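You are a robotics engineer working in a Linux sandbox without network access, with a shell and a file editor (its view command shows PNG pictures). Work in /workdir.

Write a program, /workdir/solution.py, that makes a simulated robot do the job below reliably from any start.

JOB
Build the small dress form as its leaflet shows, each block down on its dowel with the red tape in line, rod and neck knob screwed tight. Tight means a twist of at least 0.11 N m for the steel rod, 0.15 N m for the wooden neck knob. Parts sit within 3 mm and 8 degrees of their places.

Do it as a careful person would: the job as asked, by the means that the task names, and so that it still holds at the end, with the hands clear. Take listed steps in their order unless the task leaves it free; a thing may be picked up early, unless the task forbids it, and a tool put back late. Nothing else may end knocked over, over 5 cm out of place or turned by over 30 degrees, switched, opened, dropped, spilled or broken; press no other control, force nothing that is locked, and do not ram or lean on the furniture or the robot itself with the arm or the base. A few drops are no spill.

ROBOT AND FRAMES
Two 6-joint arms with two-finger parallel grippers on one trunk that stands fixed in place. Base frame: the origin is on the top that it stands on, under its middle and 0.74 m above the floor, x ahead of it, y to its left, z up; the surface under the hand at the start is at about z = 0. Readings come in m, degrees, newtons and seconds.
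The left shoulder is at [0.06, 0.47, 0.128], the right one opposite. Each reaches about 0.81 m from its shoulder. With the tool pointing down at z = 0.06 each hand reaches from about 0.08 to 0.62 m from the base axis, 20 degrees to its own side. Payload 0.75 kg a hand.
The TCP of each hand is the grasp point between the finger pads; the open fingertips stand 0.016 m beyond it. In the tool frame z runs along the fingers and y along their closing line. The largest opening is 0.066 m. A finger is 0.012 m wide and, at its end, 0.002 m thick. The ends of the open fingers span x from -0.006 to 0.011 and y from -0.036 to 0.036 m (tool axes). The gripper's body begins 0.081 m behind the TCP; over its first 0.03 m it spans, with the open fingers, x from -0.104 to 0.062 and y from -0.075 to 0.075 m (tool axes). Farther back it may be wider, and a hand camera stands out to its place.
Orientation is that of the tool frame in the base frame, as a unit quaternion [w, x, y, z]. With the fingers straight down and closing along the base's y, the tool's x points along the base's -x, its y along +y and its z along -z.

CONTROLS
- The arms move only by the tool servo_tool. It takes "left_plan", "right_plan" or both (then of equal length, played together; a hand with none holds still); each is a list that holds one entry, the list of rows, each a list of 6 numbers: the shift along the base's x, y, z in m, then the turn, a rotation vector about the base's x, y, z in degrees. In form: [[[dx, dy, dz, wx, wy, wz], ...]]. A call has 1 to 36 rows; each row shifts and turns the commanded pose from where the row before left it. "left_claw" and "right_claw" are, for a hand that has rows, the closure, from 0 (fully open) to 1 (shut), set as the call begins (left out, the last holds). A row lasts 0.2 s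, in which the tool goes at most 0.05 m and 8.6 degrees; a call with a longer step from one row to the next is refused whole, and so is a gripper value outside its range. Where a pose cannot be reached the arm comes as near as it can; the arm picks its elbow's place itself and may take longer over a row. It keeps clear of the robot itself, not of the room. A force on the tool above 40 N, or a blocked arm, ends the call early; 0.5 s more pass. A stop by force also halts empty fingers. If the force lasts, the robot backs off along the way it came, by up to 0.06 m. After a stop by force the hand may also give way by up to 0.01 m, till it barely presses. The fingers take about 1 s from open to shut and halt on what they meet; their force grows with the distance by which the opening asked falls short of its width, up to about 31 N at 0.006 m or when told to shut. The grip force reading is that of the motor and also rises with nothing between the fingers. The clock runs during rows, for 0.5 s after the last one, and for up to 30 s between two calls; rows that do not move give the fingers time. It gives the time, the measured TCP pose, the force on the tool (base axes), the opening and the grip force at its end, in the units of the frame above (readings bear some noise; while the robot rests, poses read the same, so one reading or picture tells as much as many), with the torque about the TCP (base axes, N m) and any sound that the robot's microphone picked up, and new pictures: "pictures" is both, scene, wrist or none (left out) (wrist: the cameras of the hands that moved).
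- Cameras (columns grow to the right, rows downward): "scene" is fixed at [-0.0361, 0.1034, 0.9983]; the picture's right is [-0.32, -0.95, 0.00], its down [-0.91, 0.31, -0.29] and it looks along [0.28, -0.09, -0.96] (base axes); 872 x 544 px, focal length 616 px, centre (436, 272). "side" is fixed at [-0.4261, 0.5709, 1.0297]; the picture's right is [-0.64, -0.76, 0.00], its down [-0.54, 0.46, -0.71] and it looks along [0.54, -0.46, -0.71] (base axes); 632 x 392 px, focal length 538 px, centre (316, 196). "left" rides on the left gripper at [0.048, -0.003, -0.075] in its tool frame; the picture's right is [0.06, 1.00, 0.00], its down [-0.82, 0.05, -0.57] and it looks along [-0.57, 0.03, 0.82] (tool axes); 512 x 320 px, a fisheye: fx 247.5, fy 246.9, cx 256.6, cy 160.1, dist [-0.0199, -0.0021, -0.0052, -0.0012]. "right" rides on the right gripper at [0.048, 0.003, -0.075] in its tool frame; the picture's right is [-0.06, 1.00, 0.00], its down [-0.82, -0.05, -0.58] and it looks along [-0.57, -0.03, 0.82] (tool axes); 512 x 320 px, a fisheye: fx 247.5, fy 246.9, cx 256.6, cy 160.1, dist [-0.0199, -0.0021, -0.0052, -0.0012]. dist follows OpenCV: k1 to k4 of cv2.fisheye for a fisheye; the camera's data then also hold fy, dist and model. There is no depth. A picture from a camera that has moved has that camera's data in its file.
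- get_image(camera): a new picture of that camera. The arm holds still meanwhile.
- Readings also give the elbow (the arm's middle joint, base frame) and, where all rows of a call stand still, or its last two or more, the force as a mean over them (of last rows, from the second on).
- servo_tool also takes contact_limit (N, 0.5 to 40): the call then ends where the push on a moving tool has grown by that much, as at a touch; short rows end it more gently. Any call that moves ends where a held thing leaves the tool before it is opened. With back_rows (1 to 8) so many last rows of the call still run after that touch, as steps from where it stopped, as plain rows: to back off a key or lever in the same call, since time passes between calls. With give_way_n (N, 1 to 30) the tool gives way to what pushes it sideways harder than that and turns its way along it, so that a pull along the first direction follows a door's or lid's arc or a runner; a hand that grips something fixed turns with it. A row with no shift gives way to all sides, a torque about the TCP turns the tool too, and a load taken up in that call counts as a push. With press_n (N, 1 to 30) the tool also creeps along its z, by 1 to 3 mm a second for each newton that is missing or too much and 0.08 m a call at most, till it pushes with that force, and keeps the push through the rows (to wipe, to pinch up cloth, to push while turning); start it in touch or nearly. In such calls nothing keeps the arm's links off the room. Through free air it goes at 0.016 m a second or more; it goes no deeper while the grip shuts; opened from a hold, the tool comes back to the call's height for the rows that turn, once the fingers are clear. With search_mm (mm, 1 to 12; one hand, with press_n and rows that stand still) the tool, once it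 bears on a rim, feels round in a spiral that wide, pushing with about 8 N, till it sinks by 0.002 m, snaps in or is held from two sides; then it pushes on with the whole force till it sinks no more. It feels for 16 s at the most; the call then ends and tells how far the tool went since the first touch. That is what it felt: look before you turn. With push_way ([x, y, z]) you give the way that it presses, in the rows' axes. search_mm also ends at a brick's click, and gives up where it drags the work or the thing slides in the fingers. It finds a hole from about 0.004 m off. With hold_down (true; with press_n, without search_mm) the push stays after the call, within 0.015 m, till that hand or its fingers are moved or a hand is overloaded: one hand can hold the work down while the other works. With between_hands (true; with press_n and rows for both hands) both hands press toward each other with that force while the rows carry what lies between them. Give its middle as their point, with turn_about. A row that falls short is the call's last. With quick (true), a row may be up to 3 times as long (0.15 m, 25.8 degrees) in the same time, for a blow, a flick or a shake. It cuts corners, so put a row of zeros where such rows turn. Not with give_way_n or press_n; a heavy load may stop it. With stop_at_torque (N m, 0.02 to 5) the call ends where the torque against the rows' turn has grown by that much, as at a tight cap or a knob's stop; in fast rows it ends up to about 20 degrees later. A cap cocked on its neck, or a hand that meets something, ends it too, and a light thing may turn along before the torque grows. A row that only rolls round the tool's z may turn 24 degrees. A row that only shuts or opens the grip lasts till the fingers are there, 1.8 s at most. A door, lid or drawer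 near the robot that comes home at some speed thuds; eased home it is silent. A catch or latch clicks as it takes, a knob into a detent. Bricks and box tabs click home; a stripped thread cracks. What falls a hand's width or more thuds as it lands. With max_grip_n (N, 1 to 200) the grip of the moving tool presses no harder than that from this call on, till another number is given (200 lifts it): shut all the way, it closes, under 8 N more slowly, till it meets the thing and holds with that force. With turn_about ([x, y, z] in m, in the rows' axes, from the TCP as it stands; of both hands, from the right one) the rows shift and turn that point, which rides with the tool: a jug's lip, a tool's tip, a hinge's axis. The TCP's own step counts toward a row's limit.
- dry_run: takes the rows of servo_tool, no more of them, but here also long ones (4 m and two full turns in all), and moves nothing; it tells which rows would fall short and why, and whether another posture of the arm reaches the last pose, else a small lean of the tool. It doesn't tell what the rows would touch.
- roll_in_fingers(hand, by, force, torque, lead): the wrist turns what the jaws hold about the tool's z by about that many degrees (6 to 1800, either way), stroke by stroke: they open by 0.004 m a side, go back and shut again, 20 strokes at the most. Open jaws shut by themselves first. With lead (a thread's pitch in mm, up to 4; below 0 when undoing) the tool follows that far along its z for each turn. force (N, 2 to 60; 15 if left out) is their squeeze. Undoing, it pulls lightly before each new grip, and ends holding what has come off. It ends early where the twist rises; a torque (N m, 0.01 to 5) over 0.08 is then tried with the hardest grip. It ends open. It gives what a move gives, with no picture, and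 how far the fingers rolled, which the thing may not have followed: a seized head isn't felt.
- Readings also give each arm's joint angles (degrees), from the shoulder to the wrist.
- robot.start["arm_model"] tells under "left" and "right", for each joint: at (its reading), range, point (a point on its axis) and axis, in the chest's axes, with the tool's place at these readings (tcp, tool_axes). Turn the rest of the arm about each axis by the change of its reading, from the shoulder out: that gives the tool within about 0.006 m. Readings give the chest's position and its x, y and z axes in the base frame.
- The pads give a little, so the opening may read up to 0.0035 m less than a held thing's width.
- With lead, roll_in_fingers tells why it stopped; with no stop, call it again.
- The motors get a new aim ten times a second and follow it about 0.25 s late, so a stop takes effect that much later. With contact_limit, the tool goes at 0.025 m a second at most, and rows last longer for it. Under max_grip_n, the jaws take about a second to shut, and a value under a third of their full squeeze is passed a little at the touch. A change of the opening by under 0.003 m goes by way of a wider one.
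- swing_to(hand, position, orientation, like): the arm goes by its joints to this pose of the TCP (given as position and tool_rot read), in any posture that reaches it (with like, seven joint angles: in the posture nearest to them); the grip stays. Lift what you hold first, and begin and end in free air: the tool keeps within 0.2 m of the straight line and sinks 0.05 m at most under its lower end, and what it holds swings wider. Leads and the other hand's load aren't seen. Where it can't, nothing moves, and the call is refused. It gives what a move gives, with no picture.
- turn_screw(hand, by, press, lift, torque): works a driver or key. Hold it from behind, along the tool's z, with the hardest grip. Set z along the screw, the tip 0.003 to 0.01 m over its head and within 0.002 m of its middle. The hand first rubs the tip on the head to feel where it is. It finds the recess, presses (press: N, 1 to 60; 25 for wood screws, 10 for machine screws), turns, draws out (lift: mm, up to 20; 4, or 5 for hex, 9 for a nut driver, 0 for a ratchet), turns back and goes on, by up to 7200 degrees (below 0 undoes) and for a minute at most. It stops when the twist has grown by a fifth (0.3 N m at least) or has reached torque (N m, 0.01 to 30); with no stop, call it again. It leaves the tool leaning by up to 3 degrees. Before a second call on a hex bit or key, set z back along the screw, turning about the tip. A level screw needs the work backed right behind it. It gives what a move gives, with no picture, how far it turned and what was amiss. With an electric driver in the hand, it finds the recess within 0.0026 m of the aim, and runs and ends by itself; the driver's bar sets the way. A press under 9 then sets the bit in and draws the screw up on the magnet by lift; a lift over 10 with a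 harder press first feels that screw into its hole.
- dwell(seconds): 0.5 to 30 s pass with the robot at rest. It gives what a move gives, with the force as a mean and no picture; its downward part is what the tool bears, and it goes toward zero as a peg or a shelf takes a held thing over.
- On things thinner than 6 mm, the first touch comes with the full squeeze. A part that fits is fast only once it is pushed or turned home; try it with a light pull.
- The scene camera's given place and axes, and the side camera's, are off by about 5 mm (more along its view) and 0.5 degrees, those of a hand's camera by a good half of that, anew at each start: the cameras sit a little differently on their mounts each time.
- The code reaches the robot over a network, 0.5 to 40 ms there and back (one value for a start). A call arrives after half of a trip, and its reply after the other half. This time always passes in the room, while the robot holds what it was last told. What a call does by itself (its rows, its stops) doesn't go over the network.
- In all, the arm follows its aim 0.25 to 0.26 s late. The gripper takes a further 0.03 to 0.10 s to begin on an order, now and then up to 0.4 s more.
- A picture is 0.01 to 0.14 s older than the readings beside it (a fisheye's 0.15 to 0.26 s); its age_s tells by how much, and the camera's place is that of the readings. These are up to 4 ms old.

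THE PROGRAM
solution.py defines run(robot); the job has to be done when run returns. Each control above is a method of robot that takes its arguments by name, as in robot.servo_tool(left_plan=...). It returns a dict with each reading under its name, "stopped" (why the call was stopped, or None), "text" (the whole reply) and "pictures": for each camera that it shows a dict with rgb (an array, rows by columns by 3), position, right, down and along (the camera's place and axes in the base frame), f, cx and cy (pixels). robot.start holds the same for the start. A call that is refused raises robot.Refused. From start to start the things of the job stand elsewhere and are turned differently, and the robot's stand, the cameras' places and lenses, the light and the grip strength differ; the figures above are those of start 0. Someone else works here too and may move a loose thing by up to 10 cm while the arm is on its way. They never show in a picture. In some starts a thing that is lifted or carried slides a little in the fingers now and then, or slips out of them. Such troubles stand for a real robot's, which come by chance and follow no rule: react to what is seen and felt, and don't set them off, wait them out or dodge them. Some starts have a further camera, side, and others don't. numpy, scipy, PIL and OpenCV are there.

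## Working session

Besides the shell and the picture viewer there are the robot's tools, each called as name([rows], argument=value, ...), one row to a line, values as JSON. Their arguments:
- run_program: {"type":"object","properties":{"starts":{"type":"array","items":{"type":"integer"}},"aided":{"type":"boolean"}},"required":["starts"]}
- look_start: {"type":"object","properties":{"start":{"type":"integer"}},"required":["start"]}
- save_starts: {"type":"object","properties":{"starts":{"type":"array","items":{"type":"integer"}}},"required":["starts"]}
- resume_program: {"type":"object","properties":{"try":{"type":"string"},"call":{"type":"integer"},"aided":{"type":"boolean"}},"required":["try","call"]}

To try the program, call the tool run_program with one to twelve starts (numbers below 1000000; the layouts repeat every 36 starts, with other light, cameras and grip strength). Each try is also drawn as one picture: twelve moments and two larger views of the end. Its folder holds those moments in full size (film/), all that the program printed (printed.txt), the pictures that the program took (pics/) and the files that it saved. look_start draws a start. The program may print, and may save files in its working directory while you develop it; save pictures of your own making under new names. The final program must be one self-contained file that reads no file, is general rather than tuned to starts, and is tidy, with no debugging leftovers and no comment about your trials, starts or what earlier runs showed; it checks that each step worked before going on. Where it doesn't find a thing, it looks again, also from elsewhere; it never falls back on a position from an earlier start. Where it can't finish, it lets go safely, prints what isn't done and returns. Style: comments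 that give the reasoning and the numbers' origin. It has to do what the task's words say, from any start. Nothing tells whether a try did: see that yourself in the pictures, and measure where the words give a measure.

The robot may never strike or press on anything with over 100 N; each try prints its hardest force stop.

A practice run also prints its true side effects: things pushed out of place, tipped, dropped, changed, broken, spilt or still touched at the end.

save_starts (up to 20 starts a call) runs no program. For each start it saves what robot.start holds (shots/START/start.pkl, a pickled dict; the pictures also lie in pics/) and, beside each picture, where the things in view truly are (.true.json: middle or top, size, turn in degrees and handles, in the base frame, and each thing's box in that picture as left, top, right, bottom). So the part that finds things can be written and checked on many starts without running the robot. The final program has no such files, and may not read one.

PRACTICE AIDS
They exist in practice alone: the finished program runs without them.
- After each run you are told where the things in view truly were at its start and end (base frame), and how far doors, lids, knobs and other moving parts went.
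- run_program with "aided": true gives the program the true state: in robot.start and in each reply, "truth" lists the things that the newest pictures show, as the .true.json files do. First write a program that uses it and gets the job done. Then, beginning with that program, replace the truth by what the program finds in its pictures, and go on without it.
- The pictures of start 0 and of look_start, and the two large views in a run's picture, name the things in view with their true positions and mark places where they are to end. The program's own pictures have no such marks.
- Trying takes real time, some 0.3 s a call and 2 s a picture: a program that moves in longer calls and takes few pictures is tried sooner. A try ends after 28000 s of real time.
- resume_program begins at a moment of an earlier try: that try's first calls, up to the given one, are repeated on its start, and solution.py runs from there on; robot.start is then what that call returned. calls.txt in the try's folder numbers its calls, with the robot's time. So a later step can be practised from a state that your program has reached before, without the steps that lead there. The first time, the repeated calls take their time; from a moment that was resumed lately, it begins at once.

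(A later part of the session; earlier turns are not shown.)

```bash
cd /workdir; cat src/e_spot.py; cat src/e_sight.py
```

```text
# ------------------------------------------------------------------- finding the loose parts

CELL = 0.003
TABLE_GRID = np.stack(np.meshgrid(np.arange(-0.15, 0.6, CELL), np.arange(-0.6, 0.6, CELL), 0.0,
                                  indexing='ij'), -1)[:, :, 0]
BOARD_SIZES, BOARD_HEIGHT = ((0.24, 0.24), (0.2, 0.16)), 0.012
SINK = 0.002  # table and boards are modelled this much lower, so that the fingertips may come close
TABLE = Solid(shift(z=-0.5 - SINK), (4, 4, 1))
LEAFLET_LEAN = 30
# The share of edges that match is mostly 0.5 to 0.85 for the right part, under 0.45 for a wrong
# one, and under 0.25 where there is none.
SURE_FIT, FAIR_FIT, POOR_FIT = 0.5, 0.4, 0.33
UPTURNED = 0.08  # the lead it takes to believe that a part is upside down, which is rare
# Tints (see below) against the table top's, and how far they scatter.
MATERIALS = {'linen': (0.13, -0.21, -0.5), 'walnut': (0.32, -0.25, -1.1),
             'black': (0.04, 0.01, -1.0), 'brass': (0.33, -1.0, -0.9)}
SCATTER = np.array([0.15, 0.25, 0.7])
BURNT_OUT = 5.53  # a table this bright (244 of 255) means that the picture's colours are washed out


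def tints(rgb):
    """Logarithms of red over green, blue over green and brightness: exposure and cast only add to them."""
    return np.log(rgb + np.float32(8)) @ np.float32([[1, 0, 1 / 3], [-1, -1, 1 / 3], [0, 1, 1 / 3]])


def table_tint(view):
    """The tint of the pale grey table in this view, or None if it shows too little of it."""
    points = TABLE_GRID[70:160:3, 70:330:3].reshape(-1, 3)
    seen = tints(picked(view, view.pixels(points)))[view.shows(points)]
    seen = seen[(length(seen[:, :2]) < 0.25) & (seen[:, 2] > 4.4)]
    return np.median(seen, 0) if len(seen) > 30 else None


def worth(view, points):
    """How well the view shows these points from above, 0 to 1."""
    toward = view.eye - points
    return view.shows(points) * np.clip(view.camera.focal[0] * toward[..., Z] / length(toward) ** 2 / 700, 0, 1)


def top_view(views, z):
    """The tints in the plane at that height, as the median of the views. What lies in it is sharp."""
    points = TABLE_GRID + (0, 0, z)
    weights, seen = [], []
    for view in views:
        table = table_tint(view)
        if table is not None:
            weights.append(np.float32(worth(view, points) * (0.3 if table[2] > BURNT_OUT else 1)))
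            seen.append(tints(picked(view, view.pixels(points))) - table)
    if not seen:
        raise Trouble('no picture shows the table')
    share = weights = np.array(weights)
    seen = np.array(seen)
    for _ in range(4):
        median = np.einsum('vij,vijc->ijc', share, seen) / (share.sum(0)[..., None] + 1e-6)
        share = weights / (0.1 + length(seen - median))
    return median


def blurred(plane, width):
    return cv2.GaussianBlur(np.float32(plane), (0, 0), width / CELL)


def peaks(plane, spacing, count):
    """The cells of the highest peaks."""
    size = 2 * int(spacing / CELL) + 1
    cells = np.argwhere((plane >= cv2.dilate(plane, np.ones((size, size)))) & (plane > 0))
    return [tuple(cell) for cell in sorted(cells, key=lambda cell: -plane[tuple(cell)])[:count]]


def find_boards(plane, area):
    """The poses at which the boards' rectangles cover the most tan and the least of anything else."""
    tan, boards = np.float32(area * np.clip((plane[..., 0] - plane[..., 1]) / 0.5, 0, 1) - 0.5), []
    reach = np.stack(np.meshgrid(*[np.arange(-55, 56) * CELL] * 2, 0.0, indexing='ij'), -1)[:, :, 0]
    for size in BOARD_SIZES:
        options = []
        for yaw in range(-20, 21, 2):
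            cover = cv2.filter2D(tan, -1, np.float32(Solid(turn(Z, yaw), size + (1,)).distance(reach) < 0))
            options.append((cover.max(), yaw, *TABLE_GRID.reshape(-1, 3)[cover.argmax(), :2]))
        _, yaw, x, y = max(options)
        boards.append(Solid(shift(x, y, -SINK) @ turn(Z, yaw), size + (2 * BOARD_HEIGHT,)))
        tan[boards[-1].distance(TABLE_GRID) < 0.05] = -0.5
    return boards


def find_leaflet(features):
    """The x of the leaflet's lower edge: its print gives the most features that share a leaning plane."""
    x, _, z = features[(features[:, X] > 0.25) & (np.abs(features[:, Z] - 0.14) < 0.12)].T
    feet = x - np.tan(np.radians(LEAFLET_LEAN)) * z
    if len(feet) < 20:
        raise Trouble('the leaflet is not in the pictures')
    near = np.abs(feet - feet[:, None]) < 0.01
    return np.median(feet[near[near.sum(1).argmax()]])


def find_clothes(plane, boards):
    """The heaps of clothes: wide patches of strong colour off the boards."""
    coloured = (length(plane[..., :2]) > 0.45) & (beside(TABLE_GRID, boards) > 0.01)
    return [Solid(shift(*TABLE_GRID[cell]), (0.18, 0.18, 0.12), 0.09)
            for cell in peaks(blurred(coloured, 0.04) - 0.55, 0.08, 4)]


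def beside(points, solids):
    return np.min([solid.distance(points) for solid in solids], 0)


def resembles(seen, material):
    return np.exp(-0.5 * length((seen - MATERIALS[material]) / SCATTER) ** 2)


def leads(views, area, boards):
    """Places that may be parts: dark spots of a bore's size and, for each material, blobs of its
    colour that stand out from their ground."""
    levels = np.arange(BOARD_HEIGHT, 0.061, 0.008)
    planes = [top_view(views, z) for z in levels]
    dark = np.array([blurred(plane[..., 2], 0.007) - blurred(plane[..., 2], 0.0025) for plane in planes])
    bores = [TABLE_GRID[cell] + (0, 0, levels[dark[:, cell[0], cell[1]].argmax()])
             for cell in peaks((dark.max(0) - 0.1) * area, 0.02, 12)]
    inside, odd = beside(TABLE_GRID, boards), []
    for ground in (inside < 0, inside > 0):
        usual = np.median(planes[0][ground & area if (ground & area).any() else area], 0)
        plain = ground & (length(planes[0] - usual) < 0.25)
        usual = ((blurred(planes[0] * plain[..., None], 0.04) + 0.01 * usual)
                 / (blurred(plain, 0.04)[..., None] + 0.01))
        odd.append(length((planes[0] - usual) * (2, 2, 1)))
    odd = np.where(np.abs(inside) < 0.005, np.min(odd, 0), np.where(inside < 0, *odd)).clip(0, 0.6) * area
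    blobs = {}
    for material in MATERIALS:
        like = blurred(odd * resembles(planes[0], material), 0.03 if material == 'black' else 0.008)
        blobs[material] = [TABLE_GRID[cell] + (0, 0, BOARD_HEIGHT * (inside[cell] < 0))
                           for cell in peaks(like - 0.05, 0.02, 14)]
    return bores, blobs


def likeness(shape, pose, views, others):
    """How much the part's sides have their material's colour in the pictures, 0 to 1."""
    sound, washed_out = [], []
    for view in views:
        spots, table = shape.spots, table_tint(view)
        spots = spots[(unit(carry(inverse(pose), view.eye[None]) - spots[:, 0]) * spots[:, 1]).sum(1) > 0.3, 0]
        spots = spots[in_sight(view, shape, pose, spots, others)]
        if len(spots) and table is not None:
            seen = tints(picked(view, view.pixels(carry(pose, spots)))) - table
            (washed_out if table[2] > BURNT_OUT else sound).append(seen)
    if not sound + washed_out:
        return 0.5
    lenience = 3 if shape.material == 'brass' else 1  # it mirrors the ground that it is on
    return min(1, lenience * resembles(np.median(np.vstack(sound or washed_out), 0), shape.material))


def tape_vote(shape, pose, view, others):
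    """Above 0 if the picture shows a red stripe down the block's front, below 0 if it squarely shows
    plain linen, whose redness varies by less than 0.05."""
    lines = np.array([shape.meridian(np.linspace(0, 0.85 * shape.height, 6), x) for x in np.arange(-7, 8) / 1000])
    middles, normals = lines[7, :, 0], lines[7, :, 2]
    facing = (unit(carry(inverse(pose), view.eye[None]) - middles) * normals).sum(1)
    red = tints(picked(view, view.pixels(carry(pose, lines[:, :, 0]))))[..., 0]
    votes = np.clip(red.max(0) - np.median(red, 0) - 0.05, -0.03 * (facing > 0.45), 0.1)
    return votes @ ((facing > 0.15) & in_sight(view, shape, pose, middles, others))


def likeliest(shape, poses, groups, others, lead=0):
    """Of poses that look much alike, the one that best fits the groups of views and shows its tape.
    The first has that lead in each group.

    Returns its number and, as fitted to the last group, the pose and its score."""
    fits = [[fit(shape, pose, views, [0.002] * 3 + [4] * 3, others, 3) for views in groups] for pose in poses]
    merits = [sum(score - UPTURNED * (lean_of(pose) > 135) + 0.3 * sum(tape_vote(shape, pose, v, others) for v in views)
                  for (pose, score), views in zip(found, groups)) for found in fits]
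    merits[0] += lead * len(groups)
    return np.argmax(merits), *fits[np.argmax(merits)][-1]


def best_views(views, point, count):
    around = point + 0.02 * np.r_[np.eye(3), -np.eye(3)]
    ranked = sorted(((worth(view, around).mean(), view) for view in views), key=lambda pair: -pair[0])
    return [view for value, view in ranked[:count] if value > 0]


def contest(guesses, views, others, spread, ground=None):
    """Fits the guessed (part, pose) pairs in rounds, each with fewer of them and more views.

    Returns (score, part, pose) for those that last to the end. The wrong colour costs up to 0.15,
    and so does each 5 mm by which the part would float over the ground or be sunk in it."""
    def judged(part, pose):
        pose, score = fit(part.shape, pose, views[:count], doubt, others, rounds)
        if ground:
            score -= 30 * max(0, abs(beside(carry(pose, part.shape.edges[:, 0]), ground).min()) - 0.005)
        return score - UPTURNED * (lean_of(pose) > 135), part, pose

    for count, doubt, rounds, kept in ((4, [spread] * 3 + [12, 12, 18], 1, 0.3),
                                       (6, [0.003] * 3 + [10] * 3, 2, 0.4), (9, [0.002] * 3 + [6] * 3, 3, 1)):
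        results = sorted((judged(*guess) for guess in guesses), key=lambda result: -result[0])
        guesses = [result[1:] for result in results[:max(3, int(kept * len(results)))]]
    return [(score - 0.15 * (1 - likeness(part.shape, pose, views, others)), part, pose)
            for score, part, pose in results]


def resting_poses(shape, place):
    """The ways in which the part can rest with its wide end at this place: standing, lying, upturned."""
    yaws = turn(Z, np.arange(0, 360, 10 if shape.is_long else 45))
    level = yaws if shape.is_block else yaws[:1]
    lying, tipped = (shift(z=shape.depth) @ yaws @ turn(X, lean) @ shift(z=-min(shape.height / 2, shape.depth))
                     for lean in (90, 120))
    poses = [level] if shape.material == 'black' else [level, lying]
    if shape.rings[-1, 1] > BORE:
        poses.append(shift(z=shape.height) @ level @ turn(X, 180))
    elif shape.material == 'walnut':  # the knob also rests on its rim and its head
        poses.append(shift(z=-0.005) @ tipped)
    elif shape.is_long:  # slanting views smear the upright socket's blob by up to 10 mm
        poses.append(yaws[::6] @ shift(0.007))
    if shape.is_block:
        poses.append(lying @ turn(Z, 180))
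    return shift(*place) @ np.concatenate(poses)


def find_parts(parts, views, area, boards):
    """Gives a pose to those of the parts that have none and are in the pictures."""
    def known():
        return [part for part in parts if part.pose is not None]

    def taken(point, margin):
        return any(beside(point, part.solids()) < margin for part in known())

    def accept(least):
        for score, part, pose in sorted(results, key=lambda result: -result[0]):
            middle = (pose @ shift(z=part.shape.height / 2))[:3, 3]
            if score > least and part.pose is None and not taken(middle, 0.004):
                if part.shape.is_block:  # its outline is much the same from the front and the back
                    pose = likeliest(part.shape, pose @ turn(Z, [0, 180]), [best_views(views, middle, 12)], known())[1]
                part.pose = pose

    bores, blobs = leads(views, area, boards)
    results = []
    for bore in bores:
        guesses = [(part, shift(*bore) @ turn(Z, yaw) @ shift(z=-part.shape.height))
                   for part in parts[2:-1] if part.pose is None and -0.012 < bore[Z] - part.shape.height < 0.024
                   for yaw in range(0, 360, 60 if part.shape.is_block else 360)]
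        if not taken(bore, 0.004):
            results += contest(guesses, best_views(views, bore, 9), known(), 0.003, boards + [TABLE])
    accept(SURE_FIT)
    for material, places in blobs.items():
        for place in places:
            guesses = [(part, pose) for part in parts if part.pose is None and part.shape.material == material
                       for pose in resting_poses(part.shape, place)]
            if not taken(place + (0, 0, 0.01), 0.004):
                results += contest(guesses, best_views(views, place, 9), known(), 0.005, boards + [TABLE])
                accept(SURE_FIT)
    accept(POOR_FIT)
# ---------------------------------------------------------------- fitting a part to pictures

FINEST = 1600  # pixels a metre; closer pictures are read in strides, as the shapes are no truer than that


def sharpness(view, point):
    return view.camera.focal[0] / length(view.eye - point)


def in_sight(view, shape, pose, points, others):
    """Which of a part's points are in the picture and not behind itself, the others or an arm."""
    places = carry(pose, points)
    toward, seen = unit(view.eye - places), view.shows(places)
    steps = np.array([0.002, 0.005, 0.009, 0.014, 0.02, 0.028, 0.04])[:, None]
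    seen &= ~shape.contains(points[:, None] + steps * (toward @ pose[:3, :3])[:, None]).any(1)
    for other in others:
        nearest = ((other.middle - places) * toward).sum(1)
        if length(places + nearest.clip(0)[:, None] * toward - other.middle).min(initial=1) < 0.07:
            along = np.maximum(nearest[:, None] + np.linspace(-0.045, 0.045, 10), 0.003)
            probes = carry(inverse(other.pose), places[:, None] + along[..., None] * toward[:, None])
            seen &= ~other.shape.contains(probes).any(1)
    return seen


def picked(view, pixels):
    flat = pixels.reshape(len(pixels), -1, 2).astype(np.float32)
    colours = cv2.remap(view.rgb, flat, None, cv2.INTER_LINEAR, borderMode=cv2.BORDER_REPLICATE)
    return colours.reshape(pixels.shape[:-1] + (3,)).astype(np.float32)


def edge_evidence(view, shape, pose, others, reach):
    """Looks across each edge that should show, `reach` pixels to either side.

    Gives for each edge: its weight, its shift (pixels) per shift and turn of the part about its
    middle and, step by step, the strength (0 to 1) and exact offset of a colour change there."""
    toward = carry(inverse(pose), view.eye[None]) - shape.edges[:, 0]
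    facing = (shape.edges[:, 2:] @ toward[..., None])[..., 0] > 0
    edges = shape.edges[np.where(shape.drawn, facing.any(1), facing[:, 0] != facing[:, 1])]
    edges = edges[in_sight(view, shape, pose, edges[:, 0], others)]
    if not len(edges):
        return None
    places, span = carry(pose, edges[:, 0]), edges[:, 1] @ pose[:3, :3].T
    pixels = view.pixels(places + 1e-4 * np.eye(4, 3)[:, None])
    stride = max(1, sharpness(view, places.mean(0)) / FINEST)
    pixels, slopes = pixels[3], (pixels[:3] - pixels[3]) / 1e-4 / stride
    along = np.einsum('ink,ni->nk', slopes, span)
    size = length(along)
    across = unit(along)[:, ::-1] * [1, -1]
    push = np.einsum('ink,nk->ni', slopes, across)
    lever = np.c_[push, np.radians(np.cross(places - (pose @ shift(z=shape.height / 2))[:3, 3], push))]
    offsets = np.arange(-reach - 2, reach + 3)
    lanes = unit(along)[:, None] * (np.clip(size, 2, 8)[:, None] * np.linspace(-0.4, 0.4, 4))[..., None]
    patches = (offsets[:, None] * across[:, None])[:, :, None] + lanes[:, None]
    colours = picked(view, pixels[:, None, None] + stride * patches)
    # Hue counts more than brightness, which shadows and the weave change as well.
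    colours = colours @ np.float32([[0.33, 1.6, 0.8], [0.33, -1.6, 0.8], [0.33, 0, -1.6]])
    mean = colours.mean(2)
    change = length(mean[:, 2:] - mean[:, :-2])
    before, here, after = change[:, :-2], change[:, 1:-1], change[:, 2:]
    askew = length(colours[:, 2:-2, 3] - colours[:, 2:-2, 0]) * 2.5 / np.clip(size, 2, 8)[:, None]
    strength = here ** 2 / (here ** 2 + 4 * askew ** 2 + (5 + 0.06 * mean[:, 2:-2, 0]) ** 2)
    strength *= (here > before) & (here >= after)
    exact = offsets[2:-2] + np.clip(0.5 * (after - before) / (2 * here - before - after + 1e-6), -1, 1)
    return np.minimum(size, 6) / 6, lever, strength, exact


def searched(weight, lever, strength, doubt):
    """The step that lays the most edges on colour changes. The best of many random steps are varied
    again and again, by ever less, while the changes are blurred ever less."""
    dice, reach, steps = np.random.default_rng(0), strength.shape[1] // 2, np.zeros((20, 6))
    for blur in np.geomspace(max(1, reach / 8), 1, 5):
        pull = np.pad(cv2.GaussianBlur(strength, (0, 1), blur) * 2.5 * blur, ((0, 0), (1, 1))).clip(0, 1)
        stiffness = np.diag(doubt ** -2) + steps.any() * (lever.T * weight) @ lever / blur ** 2
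        scatter = np.linalg.inv(np.linalg.cholesky(stiffness))
        changes = dice.normal(size=(12, 20, 6)) @ scatter * np.linspace(0, 1.2, 12)[:, None, None]
        steps = (steps + changes).reshape(-1, 6)
        columns = np.clip(steps @ lever.T + reach + 1.5, 0, 2 * reach + 2).astype(int)
        merit = pull[np.arange(len(weight)), columns] @ weight - 0.002 * length(steps / doubt) ** 2
        steps = steps[np.argsort(-merit)[:20]]
    return steps[0]


def fit(shape, pose, views, doubt, others=(), rounds=4):
    """Lays the part's edges over those in the pictures. Returns the pose and the share that match.

    doubt is how far off the given pose may be: shifts and turns about the part's middle, in the
    base's axes. The first round searches that range at random; the later ones only refine."""
    lift = shift(z=shape.height / 2)
    given = middle = pose @ lift
    doubt = np.maximum(doubt, 1e-6)
    for k in range(rounds):
        sharpest = min(FINEST, max((sharpness(view, middle[:3, 3]) for view in views), default=0))
        reach = 5 if k else int(np.clip(4 + 2.5 * doubt[:3].max() * sharpest, 6, 40))
        found = [edge_evidence(view, shape, middle @ inverse(lift), others, reach) for view in views]
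        if not any(found):
            return pose, 0.0
        weight, lever, strength, exact = (np.concatenate(c) for c in zip(*filter(None, found)))
        rows = np.arange(len(weight))
        step = np.zeros(6) if k else searched(weight / weight.sum(), lever, strength, doubt)
        for blur in (1.5, 1.2, 1.0, 1.0):
            match = strength * np.exp(-0.5 * ((exact - (lever @ step)[:, None]) / blur) ** 2)
            best = match.argmax(1)
            trusted = lever.T * weight * match[rows, best] / 0.5 ** 2
            step = np.linalg.solve(trusted @ lever + np.diag(doubt ** -2),
                                   trusted @ exact[rows, best] - between(given, middle) / doubt ** 2)
        middle = nudge(middle, step)
    if not shape.is_block:  # a turn about its own axis does not show, so none is reported
        middle = middle @ turn(Z, -between(given, middle)[3:] @ middle[:3, Z])
    return middle @ inverse(lift), match[rows, best] @ weight / (weight.sum() + 2)


def agreed_pose(shape, pose, views, exact, others):
    """Fits the part to each picture by itself and weighs the results. A picture tells the turn about
    its line of sight well and, if it is among the `exact` ones, the shift across it; the rest poorly.

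    Returns the pose and the number of exact pictures that show the part."""
    spot = shift(z=min(0.015, shape.height / 2))  # the lower end is what has to meet the form
    for doubt in ([0.003] * 3 + [4] * 3, [0.002] * 3 + [2] * 3):
        place = pose @ spot
        weights, steps, count = [np.diag([0.004 ** -2] * 3 + [4 ** -2] * 3)], [np.zeros(6)], 0
        for view in views:
            found, score = fit(shape, pose, [view], doubt, others)
            if score > POOR_FIT:
                sight, pixel = unit(place[:3, 3] - view.eye), 1 / sharpness(view, place[:3, 3])
                along, across = np.outer(sight, sight), np.eye(3) - np.outer(sight, sight)
                aside = np.hypot(pixel / 2, 0.0004) if view in exact else 0.003
                weights.append(score * block_diag(across / aside ** 2 + along / 0.005 ** 2,
                                                  (along + across / 9) / (1 + (pixel / 0.001) ** 2)))
                steps.append(between(place, found @ spot))
                count += view in exact
        weights, steps, belief = np.array(weights), np.array(steps), np.ones(len(steps))
        for _ in range(5):
            step = np.linalg.solve(np.einsum('n,nij->ij', belief, weights),
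                                   np.einsum('n,nij,nj->i', belief, weights, steps))
            belief = 1 / (1 + np.einsum('ni,nij,nj->n', steps - step, weights, steps - step) / 9)
        pose = nudge(place, step) @ inverse(spot)
    return pose, count
```

```bash
cd /workdir; cat src/c_arm.py; cat src/f_plan.py
```

```text
# ---------------------------------------------------------------------------------- the arms

FULL_OPENING = 0.066
# The arm's weight as masses at the elbow, wrist and fingers, the degrees by which each joint gives
# per metre of their leverage, and those by which friction makes it trail its aim (plus 0.3 of its
# sag). They are fitted to aims and readings at rest, which they match to 0.2 degrees.
MASSES, SOFTNESS = np.array([2.3, 1.1, 1.0]), np.array([0, 0.8, 0.8, 2.5, 2.0, 0])
FRICTION_LAG = np.array([0.2, 0.25, 0.25, 0.06, 0.06, 0.2])

# The hand as balls (x, y, z, radius) in the tool's axes, after the task's spans: the slide bar,
# the hand camera, the bracket on the side opposite to it, and the motors up to the wrist.
PALM_BALLS = np.array(
    [(x, y, -0.097, 0.019) for x in (-0.014, 0.018) for y in np.linspace(-0.06, 0.06, 5)]
    + [(0.052, 0, -0.083, 0.012)]
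    + [(x, y, z, 0.016) for x, z in ((-0.094, -0.109), (-0.075, -0.12)) for y in (-0.011, 0.011)]
    + [(-0.085, 0, -0.137, 0.028), (-0.045, 0, -0.14, 0.026),
       (0, 0, -0.135, 0.033), (0, 0, -0.168, 0.04), (0, 0, -0.2, 0.04)])


def hand_balls(opening):
    """The fingers are wedges, 10 mm wide at the tip, that widen and thicken toward the palm."""
    back = np.array([0.002, 0.008, 0.016, 0.026, 0.039, 0.055, 0.073])
    radius = 0.0022 + 0.135 * back
    edges = (-0.002 - 0.19 * back + radius, 0.008 + 0.28 * back - radius)
    finger = np.vstack([np.c_[x, radius, 0.016 - back, radius] for x in edges]
                       + [(0.013, 0.016, -0.045, 0.009), (0.022, 0.018, -0.059, 0.011)])
    finger[:, Y] += opening / 2
    return np.vstack([finger, finger * (1, -1, 1, 1), PALM_BALLS])


class Solid:
    """An obstacle: a box whose upright edges may be rounded, up to a full cylinder."""

    def __init__(self, pose, size, rounding=0.0):
        self.into, self.half, self.rounding = inverse(pose), np.array(size) / 2, rounding

    def distance(self, points):
        out = np.abs(points @ self.into[:3, :3].T + self.into[:3, 3]) - self.half
        x, y, z = out[..., X] + self.rounding, out[..., Y] + self.rounding, out[..., Z]
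        flat = np.hypot(x.clip(0), y.clip(0)) + np.maximum(x, y).clip(None, 0) - self.rounding
        return np.hypot(flat.clip(0), z.clip(0)) + np.maximum(flat, z).clip(None, 0)


class Ball:
    def __init__(self, middle, radius):
        self.middle, self.radius = middle, radius

    def distance(self, points):
        return length(points - self.middle) - self.radius


def gap(balls, solids):
    """The least distance between a set of balls (or each of a stack of sets) and the solids."""
    return np.min([(s.distance(balls[..., :3]) - balls[..., 3]).min(-1) for s in solids], 0)


def gap_between(balls, others):
    square = ((balls[..., :3] ** 2).sum(-1)[..., None] + (others[:, :3] ** 2).sum(-1)
              - 2 * balls[..., :3] @ others[:, :3].T)
    return (np.sqrt(square.clip(0)) - balls[..., 3:] - others[:, 3]).min((-1, -2))


def carry_balls(pose, balls):
    middles = carry(pose, balls[:, :3])
    return np.concatenate([middles, np.broadcast_to(balls[:, 3:], middles.shape[:-1] + (1,))], -1)


class Arm:
    """One arm. Its poses and angles are the true ones, the motors' plus the calibrated offsets."""

    def __init__(self, robot, hand):
        self.robot, self.hand = robot, hand
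        self.shoulder = np.round(np.add(robot.start['arm_model'][hand]['point'][1],
                                        robot.start['chest position']), 3)
        self.offsets = np.zeros(6)
        self.other = None
        self.held = self.hold = self.width = None  # the part in the fingers, its pose in the tool's axes, its width
        self.read(robot.start)
        # The robot never tells its commanded pose, so that is estimated and then followed row by row.
        self.aim, self.bias = self.tool_at(self.motors - self.sag(self.motors)), np.zeros(6)
        self.camera = Camera(hand, robot.start['pictures'][hand], self)

    def read(self, reply):
        angles = np.delete(reply[self.hand + '_joint angles'], 2) * JOINT_SIGNS[self.hand]
        # The angles come rounded to 0.1 degrees; the position, given to 0.1 mm, refines them.
        places = self.tool_at(angles + np.r_[np.zeros((1, 6)), 0.01 * np.eye(6)])[:, :3, 3]
        lever = (places[1:] - places[0]) / 0.01
        miss = reply[self.hand + '_position'] - places[0]
        self.motors = angles + lever @ np.linalg.solve(lever.T @ lever + 1e-5 * np.eye(3), miss)
        self.opening = reply[self.hand + '_grip_width']
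        self.force, self.moment = reply[self.hand + '_contact_force'], reply[self.hand + '_moment']

    def twist(self, point):
        """The torque on the hand about the upright line through the point."""
        return self.moment[Z] + np.cross(self.tool[:3, 3] - point, self.force)[Z]

    def sag(self, angles):
        links = link_poses(self.shoulder, angles[..., None, :] + 0.01 * np.eye(7, 6))
        energy = np.stack([pose[..., Z, 3] for pose in (links[2], links[3], links[6])], -1) @ MASSES
        return SOFTNESS * (energy[..., 6:] - energy[..., :6]) / np.radians(0.01)

    def tool_at(self, angles):
        return link_poses(self.shoulder, angles)[-1]

    def angles_for(self, tool):
        return joint_angles(self.shoulder, tool)

    @property
    def angles(self):
        return self.motors + self.offsets

    @property
    def tool(self):
        return self.tool_at(self.angles)

    def balls(self, angles=None, opening=None, laden=True):
        links = link_poses(self.shoulder, self.angles if angles is None else angles)
        hand = hand_balls(self.opening if opening is None else opening)
        if laden and self.held:
            hand = np.vstack([hand, carry_balls(self.hold, self.held.shape.balls)])
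        forearm = np.array([(0, 0, z, 0.04) for z in np.linspace(0, 0.27, 8)])
        upper_arm = np.array([(0, 0, z, 0.045) for z in np.linspace(0.15, 0.29, 4)])
        return np.concatenate([carry_balls(links[-1], hand), carry_balls(links[2], forearm),
                               carry_balls(links[1], upper_arm)], -2)

    def call(self, control, **arguments):
        reply = getattr(self.robot, control)(**arguments)
        self.read(reply)
        self.other.read(reply)
        return reply

    def send(self, aims, **options):
        """Plays the aims as rows, split where they would be too long.

        Returns whether a stop on torque ended it; any other early end raises Trouble."""
        starts = np.concatenate([[self.aim], aims[:-1]])
        steps = between(starts, aims)
        rolls = np.abs((steps[:, 3:] * starts[:, :3, Z]).sum(1)) > length(steps[:, 3:]) - 1e-6
        counts = np.maximum(length(steps[:, :3]) / 0.048, length(steps[:, 3:]) / np.where(rolls, 23, 8.4))
        aims = np.concatenate([nudge(start, np.linspace(0, 1, int(count) + 2)[1:, None] * step)
                               for start, step, count in zip(starts, steps, counts)])
        for k in range(0, len(aims), 36):
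            poses = np.concatenate([[self.aim], aims[k:k + 36]])
            rows = between(poses[:-1], poses[1:]).tolist()
            reply = self.call('servo_tool', **{self.hand + '_plan': [rows]}, **options)
            self.aim = poses[-1]
            if reply['stopped'] or 'out of reach' in reply['text']:
                # The aim is now the pose at the stop, from which the arm has sunk a little.
                self.aim = self.tool_at(self.motors - 0.2 * self.sag(self.motors))
                if 'stop_at_torque' in options and 'left the tool' not in str(reply['stopped']):
                    return True
                raise Trouble(f"the {self.hand} arm stopped: {reply['stopped'] or 'out of reach'}")
        return False

    def follow(self, path, learn=True):
        """Goes through the angles, one row each, aiming ahead of each joint by its sag and friction lag.

        In free air, what is left of the error is learnt: as a bias of the joints, which holds only
        nearby, and after long moves as an error in the estimate of the aim."""
        far = learn and np.abs(path[-1] - self.angles).max() > 30
        if far:
            self.bias = np.zeros(6)
        steps, sag = np.diff(np.vstack([self.angles, path]), axis=0), self.sag(path)
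        ahead = (FRICTION_LAG + 0.3 * np.abs(sag)) * np.clip(steps / 0.08, -1, 1)
        self.send(self.tool_at(path - self.offsets - sag + self.bias + ahead))
        if far:
            self.aim = nudge(self.aim, 0.2 * between(self.tool_at(path[-1]), self.tool))
        if learn:
            self.bias = np.clip(self.bias + (0.4 if far else 0.6) * np.clip(path[-1] - self.angles, -1, 1), -3, 3)

    def travel(self, corners, pace=0.028, learn=True):
        """Along straight lines of joint angles, at most `pace` a row, easing in and out."""
        corners = np.vstack([self.angles, corners])
        path = np.vstack([corners[:1]] + [np.linspace(a, b, 9)[1:] for a, b in zip(corners, corners[1:])])
        tools = self.tool_at(path)
        steps = between(tools[:-1], tools[1:])
        effort = np.max([length(steps[:, :3]) / pace, length(steps[:, 3:]) / 6.5,
                         np.abs(np.diff(path, axis=0)).max(1) / 9], 0)
        effort = np.r_[0, np.cumsum(effort + 1e-9)]
        rows = int(effort[-1]) + (2 if effort[-1] > 0.5 else 1)
        share = np.ones(rows)
        share[[0, -1]] = 0.5
        at = np.cumsum(share) / share.sum() * effort[-1]
        self.follow(np.stack([np.interp(at, effort, joint) for joint in path.T], -1), learn)

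    def line(self, tool, pace=0.012, learn=True, start=None):
        """Moves the tool straight to the pose, along the line from `start` if that is given."""
        start = self.tool if start is None else start
        step = between(start, tool)
        count = int(length(step[:3]) / 0.008 + length(step[3:]) / 4) + 1
        path = self.angles_for(nudge(start, np.linspace(0, 1, count + 1)[1:, None] * step))
        if joint_room(path).min() < -3:
            raise Trouble(f'the {self.hand} arm cannot reach along that line')
        self.travel(path, pace, learn)

    def settle(self, tool, within=0.0006):
        """Closes in on a pose in free air; what counts is the underside of a held part.

        A free hand is within 5 mm after four tries, and its friction reads as 15 N at most."""
        spot, bias = self.hold if self.held else np.eye(4), self.bias
        for attempt in range(10):
            miss = between(self.tool @ spot, tool @ spot)
            print('        settle', miss * MM, self.force) if attempt > 3 or length(self.force) > 9 else None  #DEV
            if length(miss[:3] * (1, 1, 0.5)) < within * (1 + attempt / 6) and length(miss[3:]) < 0.7:
                return
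            if (attempt > 3 and length(miss[:3]) > 0.0055) or (attempt and length(self.force) > 18):
                self.bias = bias
                self.relax()
                raise Trouble(f'something is in the way of the {self.hand} hand')
            self.line(tool)

    def relax(self):
        """Stops pushing on whatever holds the hand back; if the robot ends that early, it has done the same."""
        with contextlib.suppress(Trouble):
            self.follow(self.angles[None], learn=False)

    def roll(self, to, pace=22, **options):
        """Turns the last joint alone, to that angle; clockwise, seen from the wrist, if it grows."""
        by = to - self.angles[5]
        return self.send(self.aim @ turn(Z, np.linspace(0, by, int(abs(by) / pace) + 2)[1:]), **options)

    def grip(self, opening):
        closure = float(np.clip(1 - opening / FULL_OPENING, 0, 1))
        self.send(np.array([self.aim] * 5), **{self.hand + '_claw': closure})


def find_route(start, goal, detours, room, dice):
    """Corners of a path of joint angles that keeps 20 mm clear, or at a pinch 10 mm: straight, or by
    the first free one of the detours, or else as RRT-Connect finds it.

    room(angles) gives the clearance. Near its ends the path may be as tight as they are."""
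    tight, clearance = room(np.array([start, goal])) - 0.002, 0.02

    def free_stretch(a, b):
        path = np.linspace(a, b, int(np.abs(b - a).max() / 1.5) + 2)[1:]
        away = np.abs(path[:, None] - [start, goal]).max(-1)
        clear = room(path) >= np.minimum(clearance, (tight + 0.02 * clearance * away).min(-1))
        return path[np.logical_and.accumulate(clear)], clear.all()

    def grow(tree, target, share=1):
        """Extends the branch nearest to the target toward it; returns that branch and if it got there."""
        branch = tree[np.argmin(length((np.array([b[-1] for b in tree]) - target) * [3, 3, 2, 1, 1, 0.5]))]
        stretch, arrived = free_stretch(branch[-1], branch[-1] + share * (target - branch[-1]))
        if len(stretch):
            branch = branch + [stretch[-1 if arrived else len(stretch) // 2]]
            tree.append(branch)
        return branch, arrived

    for detour in [[]] + detours:
        corners = [start, *detour, goal]
        if all(free_stretch(a, b)[1] for a, b in zip(corners, corners[1:])):
            return corners[1:]
    low = np.maximum(JOINT_LOW, np.minimum(start, goal) - 45)
    high = np.minimum(JOINT_HIGH, np.maximum(start, goal) + 45)
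    trees = [[[start]], [[goal]]]  # each node is the whole branch that leads to it
    for k, clearance in enumerate(np.linspace(clearance, 0.01, 2000)):
        # Steps in which only some of the joints move find the way out of a narrow place sooner.
        branch, _ = grow(trees[k % 2], dice.uniform(low, high), 0.6 * dice.random(6) ** 3)
        facing, arrived = grow(trees[1 - k % 2], branch[-1])
        if arrived:
            path = (branch + facing[::-1])[::-1 if k % 2 else 1]
            for _ in range(40):
                i, j = np.sort(dice.choice(len(path) - 1, 2, replace=False))
                a, b = (path[c] + dice.random() * (path[c + 1] - path[c]) for c in (i, j))
                if free_stretch(a, b)[1]:
                    path[i + 1:j + 1] = [a, b]
            return path[1:]
    raise Trouble('there is no free path for the arm')


# --------------------------------------------------------------------------- planning grasps

FINGERTIP = 0.016  # beyond the TCP
BACK_OFF, LIFT = 0.06, 0.025
# With less tilt than this the rod, rising through a held part, would meet the hand's bracket.
THREADING_TILT = 55
ROD_BALANCE = 0.092  # the height of its centre of mass, the only place to hold it by when it is not upright


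def grasps(part):
    """Tool poses in the part's axes. The fingers close across the bore (on a block, across its depth,
    as it is too long for them), and the hand comes from above or from any tilt down to below."""
    tilts = np.array([0, 20, 38, THREADING_TILT, 70, 90, 110, 135, 158])
    tilts = np.r_[tilts, -tilts[1:], 180]
    sides = (0, 180) if part.shape.is_block else (0,)
    heights = np.where(part.shape.is_long & (np.abs(tilts) > 45), ROD_BALANCE, part.grip)
    # The fingertips go past the gripped spot, but stay off the table whether the part stands or lies.
    beyond = np.minimum(min(0.009, 0.6 * part.grip), part.width * np.where(tilts == 0, 1, 0.55))
    # The pads' middle is beside the tool's axis, but what is to be screwed has to be on it.
    aside = np.where(tilts == 0, 0, -0.002)
    return np.concatenate([shift(0, part.bulge, heights) @ pointing(side, tilts) @ shift(aside, 0, beyond - FINGERTIP)
                           for side in sides])


def makeshift_grasps(part, dice, count=4000):
    """Random grasps, also askew and shallow ones, and if the part lies, from end to end as well.

    Returns them, the width of the part in each, and a strain of up to 1.5 for these flaws."""
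    shape = part.shape
    endwise = dice.random(count) < 0.5 * (abs(lean_of(part.pose) - 90) < 30 and shape.material == 'linen')
    heights = np.where(endwise, shape.height / 2, ROD_BALANCE if shape.is_long else part.grip)
    twisted, askew, shallow = dice.uniform(-1, 1, (3, count))
    spins = 180 * dice.integers(2, size=count) + twisted * (10 if shape.is_block else 90)
    beyond = 0.008 - 0.006 * np.abs(shallow) - endwise * (BORE + 0.008)  # endwise, short of the bore
    tools = (shift(0, part.bulge, heights) @ turn(Z, spins) @ turn(X, 90 * endwise)
             @ turn(Y, dice.uniform(0, 360, count)) @ turn(X, 12 * askew) @ shift(-0.002, 0, beyond - FINGERTIP))
    flaws = (shape.is_block * ~endwise * twisted ** 2 + askew ** 2 + shallow ** 2) / 2
    return tools, np.where(endwise, shape.height, part.width), flaws


def tilt_of(tool):
    return np.degrees(np.arctan2(tool[..., Z, X], tool[..., Z, Z])) % 360 - 180


def opening_for(part):
    return min(FULL_OPENING, max(part.width + 0.02, 0.044))


def back_off_for(tool):
    """The open fingers pass the rod with room to spare, and the arm has no height to spare over it."""
    return np.where((tool[..., Z, 3] > 0.2) & (lean_of(tool) > 135), 0, BACK_OFF)


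def guises(shape, pose):
    """The poses that look the same as this one (or as each of these), as far as they can be gripped."""
    if shape.is_block:
        spins = [0]
    elif np.all(np.abs(lean_of(pose) - 90) < 45):
        spins = np.degrees(np.arctan2(pose[..., Z, Y], pose[..., Z, X]))[..., None] + [0, 180]
    else:
        spins = np.arange(0, 360, 15)
    return pose[..., None, :, :] @ turn(Z, spins)


def strain(arm, tools, opening, solids):
    """For each short path of tool poses: 0 with 12 degrees and 14 mm to spare, up to 2 with none."""
    angles = arm.angles_for(tools)
    ease = joint_room(angles).min(-1) / 12
    ease[~(np.abs(np.diff(angles, axis=-2)).max((-1, -2), initial=0) < 60)] = -1
    able = ease > 0
    spare = gap(arm.balls(angles[able], opening, laden=False), solids).min(-1)
    ease[able] = np.minimum(ease[able], (spare - 0.002) / 0.012)
    return np.where(ease > 0, 2 * (1 - ease.clip(0, 1)) ** 2 + 0.05 / (1 + ease.clip(0)), np.inf)


def straddling_strain(shape, holds, opening):
    """For each hold: 0 if the open fingers slide in with 8 mm to spare on either side, up to 3 with 2 mm."""
    x, y, z = np.moveaxis(carry(inverse(holds), shape.edges[::3, 0]), -1, 0)
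    passed = (z < FINGERTIP + 0.003) & (np.abs(x - 0.003) < 0.008 + 0.25 * (FINGERTIP - z))
    ease = (opening / 2 - np.abs(y * passed).max(-1) - 0.002) / 0.006
    return np.where(ease > 0, 3 * (1 - ease.clip(0, 1)) ** 2, np.inf)


def in_and_up(tools):
    back = back_off_for(tools)
    return np.stack([tools @ shift(z=-back), tools @ shift(z=-back / 3), tools, shift(z=LIFT) @ tools], -3)


def handling_strain(arms, part, poses, solids, holds=None):
    """The strain of picking the part up or putting it down, by place, arm, grasp and guise."""
    paths = in_and_up(guises(part.shape, poses)[:, None] @ (grasps(part) if holds is None else holds)[:, None])
    return np.stack([strain(arm, paths, opening_for(part), solids) for arm in arms], 1)


def fitting_strain(arms, part, path, solids, screwed):
    """The strain of taking the part along its last path and leaving it, by arm, grasp and guise."""
    tilt = tilt_of(grasps(part))
    suited = np.abs(tilt) < 1 if screwed else np.abs(tilt - 75) < 75 - THREADING_TILT + 1
    tools = np.swapaxes(guises(part.shape, path), 0, 1) @ grasps(part)[suited, None, None]
    away = tools[:, :, -1:] @ shift(z=-back_off_for(tools[:, :, -1:]))
    result = np.full((len(arms), len(tilt), tools.shape[1]), np.inf)
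    for k, arm in enumerate(arms):
        result[k, suited] = (strain(arm, tools, part.width + 0.012, solids)
                             + strain(arm, away, opening_for(part), solids).clip(None, 3) / 2)
        if screwed:  # the wrist should have most of its turn before it
            result[k, suited] += np.nan_to_num(arm.angles_for(tools)[..., 0, 5] + 140).clip(0) / 60
    return result


def plan_transfer(arms, part, here, last, places, solids):
    """The first of the easiest chain of carries from the strains `here` to the strains `last`.

    Returns the arm, the grasp, the part's pose to apply it to, and either the pose in which to put
    the part down for another grasp or else None and the guise for the last path. With no chain, None."""
    onward, stops = last.min(-1), []
    if (here.min(-1) + onward).min() > 1.2:
        yaws = turn(Z, np.arange(0, 360, 30 if part.shape.is_block else 360))
        batches = [(places[:, None] @ yaws).reshape(-1, 4, 4)]
        if lean_of(part.pose) > 45 and not part.shape.is_block:
            lying = shift(z=part.shape.depth) @ turn(Z, np.arange(0, 360, 30)) @ turn(X, 90) @ shift(z=-part.grip)
            batches.append((places[:, None] @ lying).reshape(-1, 4, 4))
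        stops = [stop for poses in batches for stop in zip(poses, handling_strain(arms, part, poses, solids))]
    by_stop = np.array([strains.min(-1) for _, strains in stops]).reshape((-1,) + onward.shape)
    via = by_stop + np.inf
    for _ in range(3):
        rest = np.minimum(onward, via.min(0, initial=np.inf))
        via = by_stop + 1 + (by_stop + rest).min((1, 2), keepdims=True)
    total = here.min(-1) + np.concatenate([via, [onward]])
    stop, arm, grasp = np.unravel_index(total.argmin(), total.shape)
    if np.isinf(total.min()):
        return None
    take = arms[arm], grasps(part)[grasp], guises(part.shape, part.pose)[here[arm, grasp].argmin()]
    if stop == len(stops):
        return *take, None, last[arm, grasp].argmin()
    pose, strains = stops[stop]
    return *take, guises(part.shape, pose)[strains[arm, grasp].argmin()], None
```

```bash
cd /workdir; ls runs/033_start1012 runs/033_start1012/film; ls runs/033_start1012/pics | grep png | tail -70 | tr '\n' ' '; tail -5 runs/033_start1012/calls.txt | cut -c1-200; cat tools/sheet.py
```

```text
runs/033_start1012:
calls.txt
film
film.png
pics
printed.txt
solution.py

runs/033_start1012/film:
00_0s.png
01_113s.png
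02_228s.png
03_470s.png
04_656s.png
05_870s.png
06_996s.png
07_1116s.png
08_1207s.png
09_1287s.png
10_1450s.png
11_1705s.png
737_scene.png 747_left.png 748_scene.png 751_right.png 754_right.png 766_left.png 767_scene.png 770_right.png 773_right.png 781_left.png 782_scene.png 796_scene.png 799_left.png 802_left.png 806_left.png 809_left.png 812_left.png 815_left.png 819_right.png 822_scene.png 825_left.png 828_left.png 831_left.png 834_left.png 837_left.png 840_left.png 843_left.png 846_left.png 849_left.png 852_left.png 855_left.png 859_left.png 863_right.png 866_right.png 869_right.png 872_right.png 875_right.png 878_right.png 881_right.png 884_right.png 887_right.png 890_right.png 893_right.png 896_right.png 899_scene.png 902_left.png 905_left.png 908_left.png 911_left.png 914_left.png 917_left.png 920_left.png 923_left.png 926_left.png 929_left.png 933_left.png 936_left.png 940_right.png 943_right.png 946_right.png 949_right.png 952_right.png 955_right.png 958_right.png 961_right.png 964_right.png 967_right.png 970_right.png 973_right.png 976_scene.png 928 1675.0 s get_image
929 1679.1 s servo_tool
930 1680.1 s dwell
931 1680.1 s get_image
932 1705.0 s dwell
import sys,glob,os
from PIL import Image, ImageDraw
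run,a,b=sys.argv[1],int(sys.argv[2]),int(sys.argv[3]);cols=int(sys.argv[4]) if len(sys.argv)>4 else 6
fs=[f for f in sorted(glob.glob(f'/workdir/runs/{run}/pics/*.png'),key=lambda f:int(os.path.basename(f).split('_')[0])) if a<=int(os.path.basename(f).split('_')[0])<=b]
w=1920//cols;h=w*5//8
o=Image.new('RGB',(w*cols,h*((len(fs)+cols-1)//cols)))
for i,f in enumerate(fs):
    im=Image.open(f).convert('RGB').resize((w,h),Image.LANCZOS);d=ImageDraw.Draw(im);d.rectangle((0,0,62,12),fill='black');d.text((2,0),os.path.basename(f)[:-4],fill='yellow');o.paste(im,(i%cols*w,i//cols*h))
o.save('/tmp/sheet.png')
```

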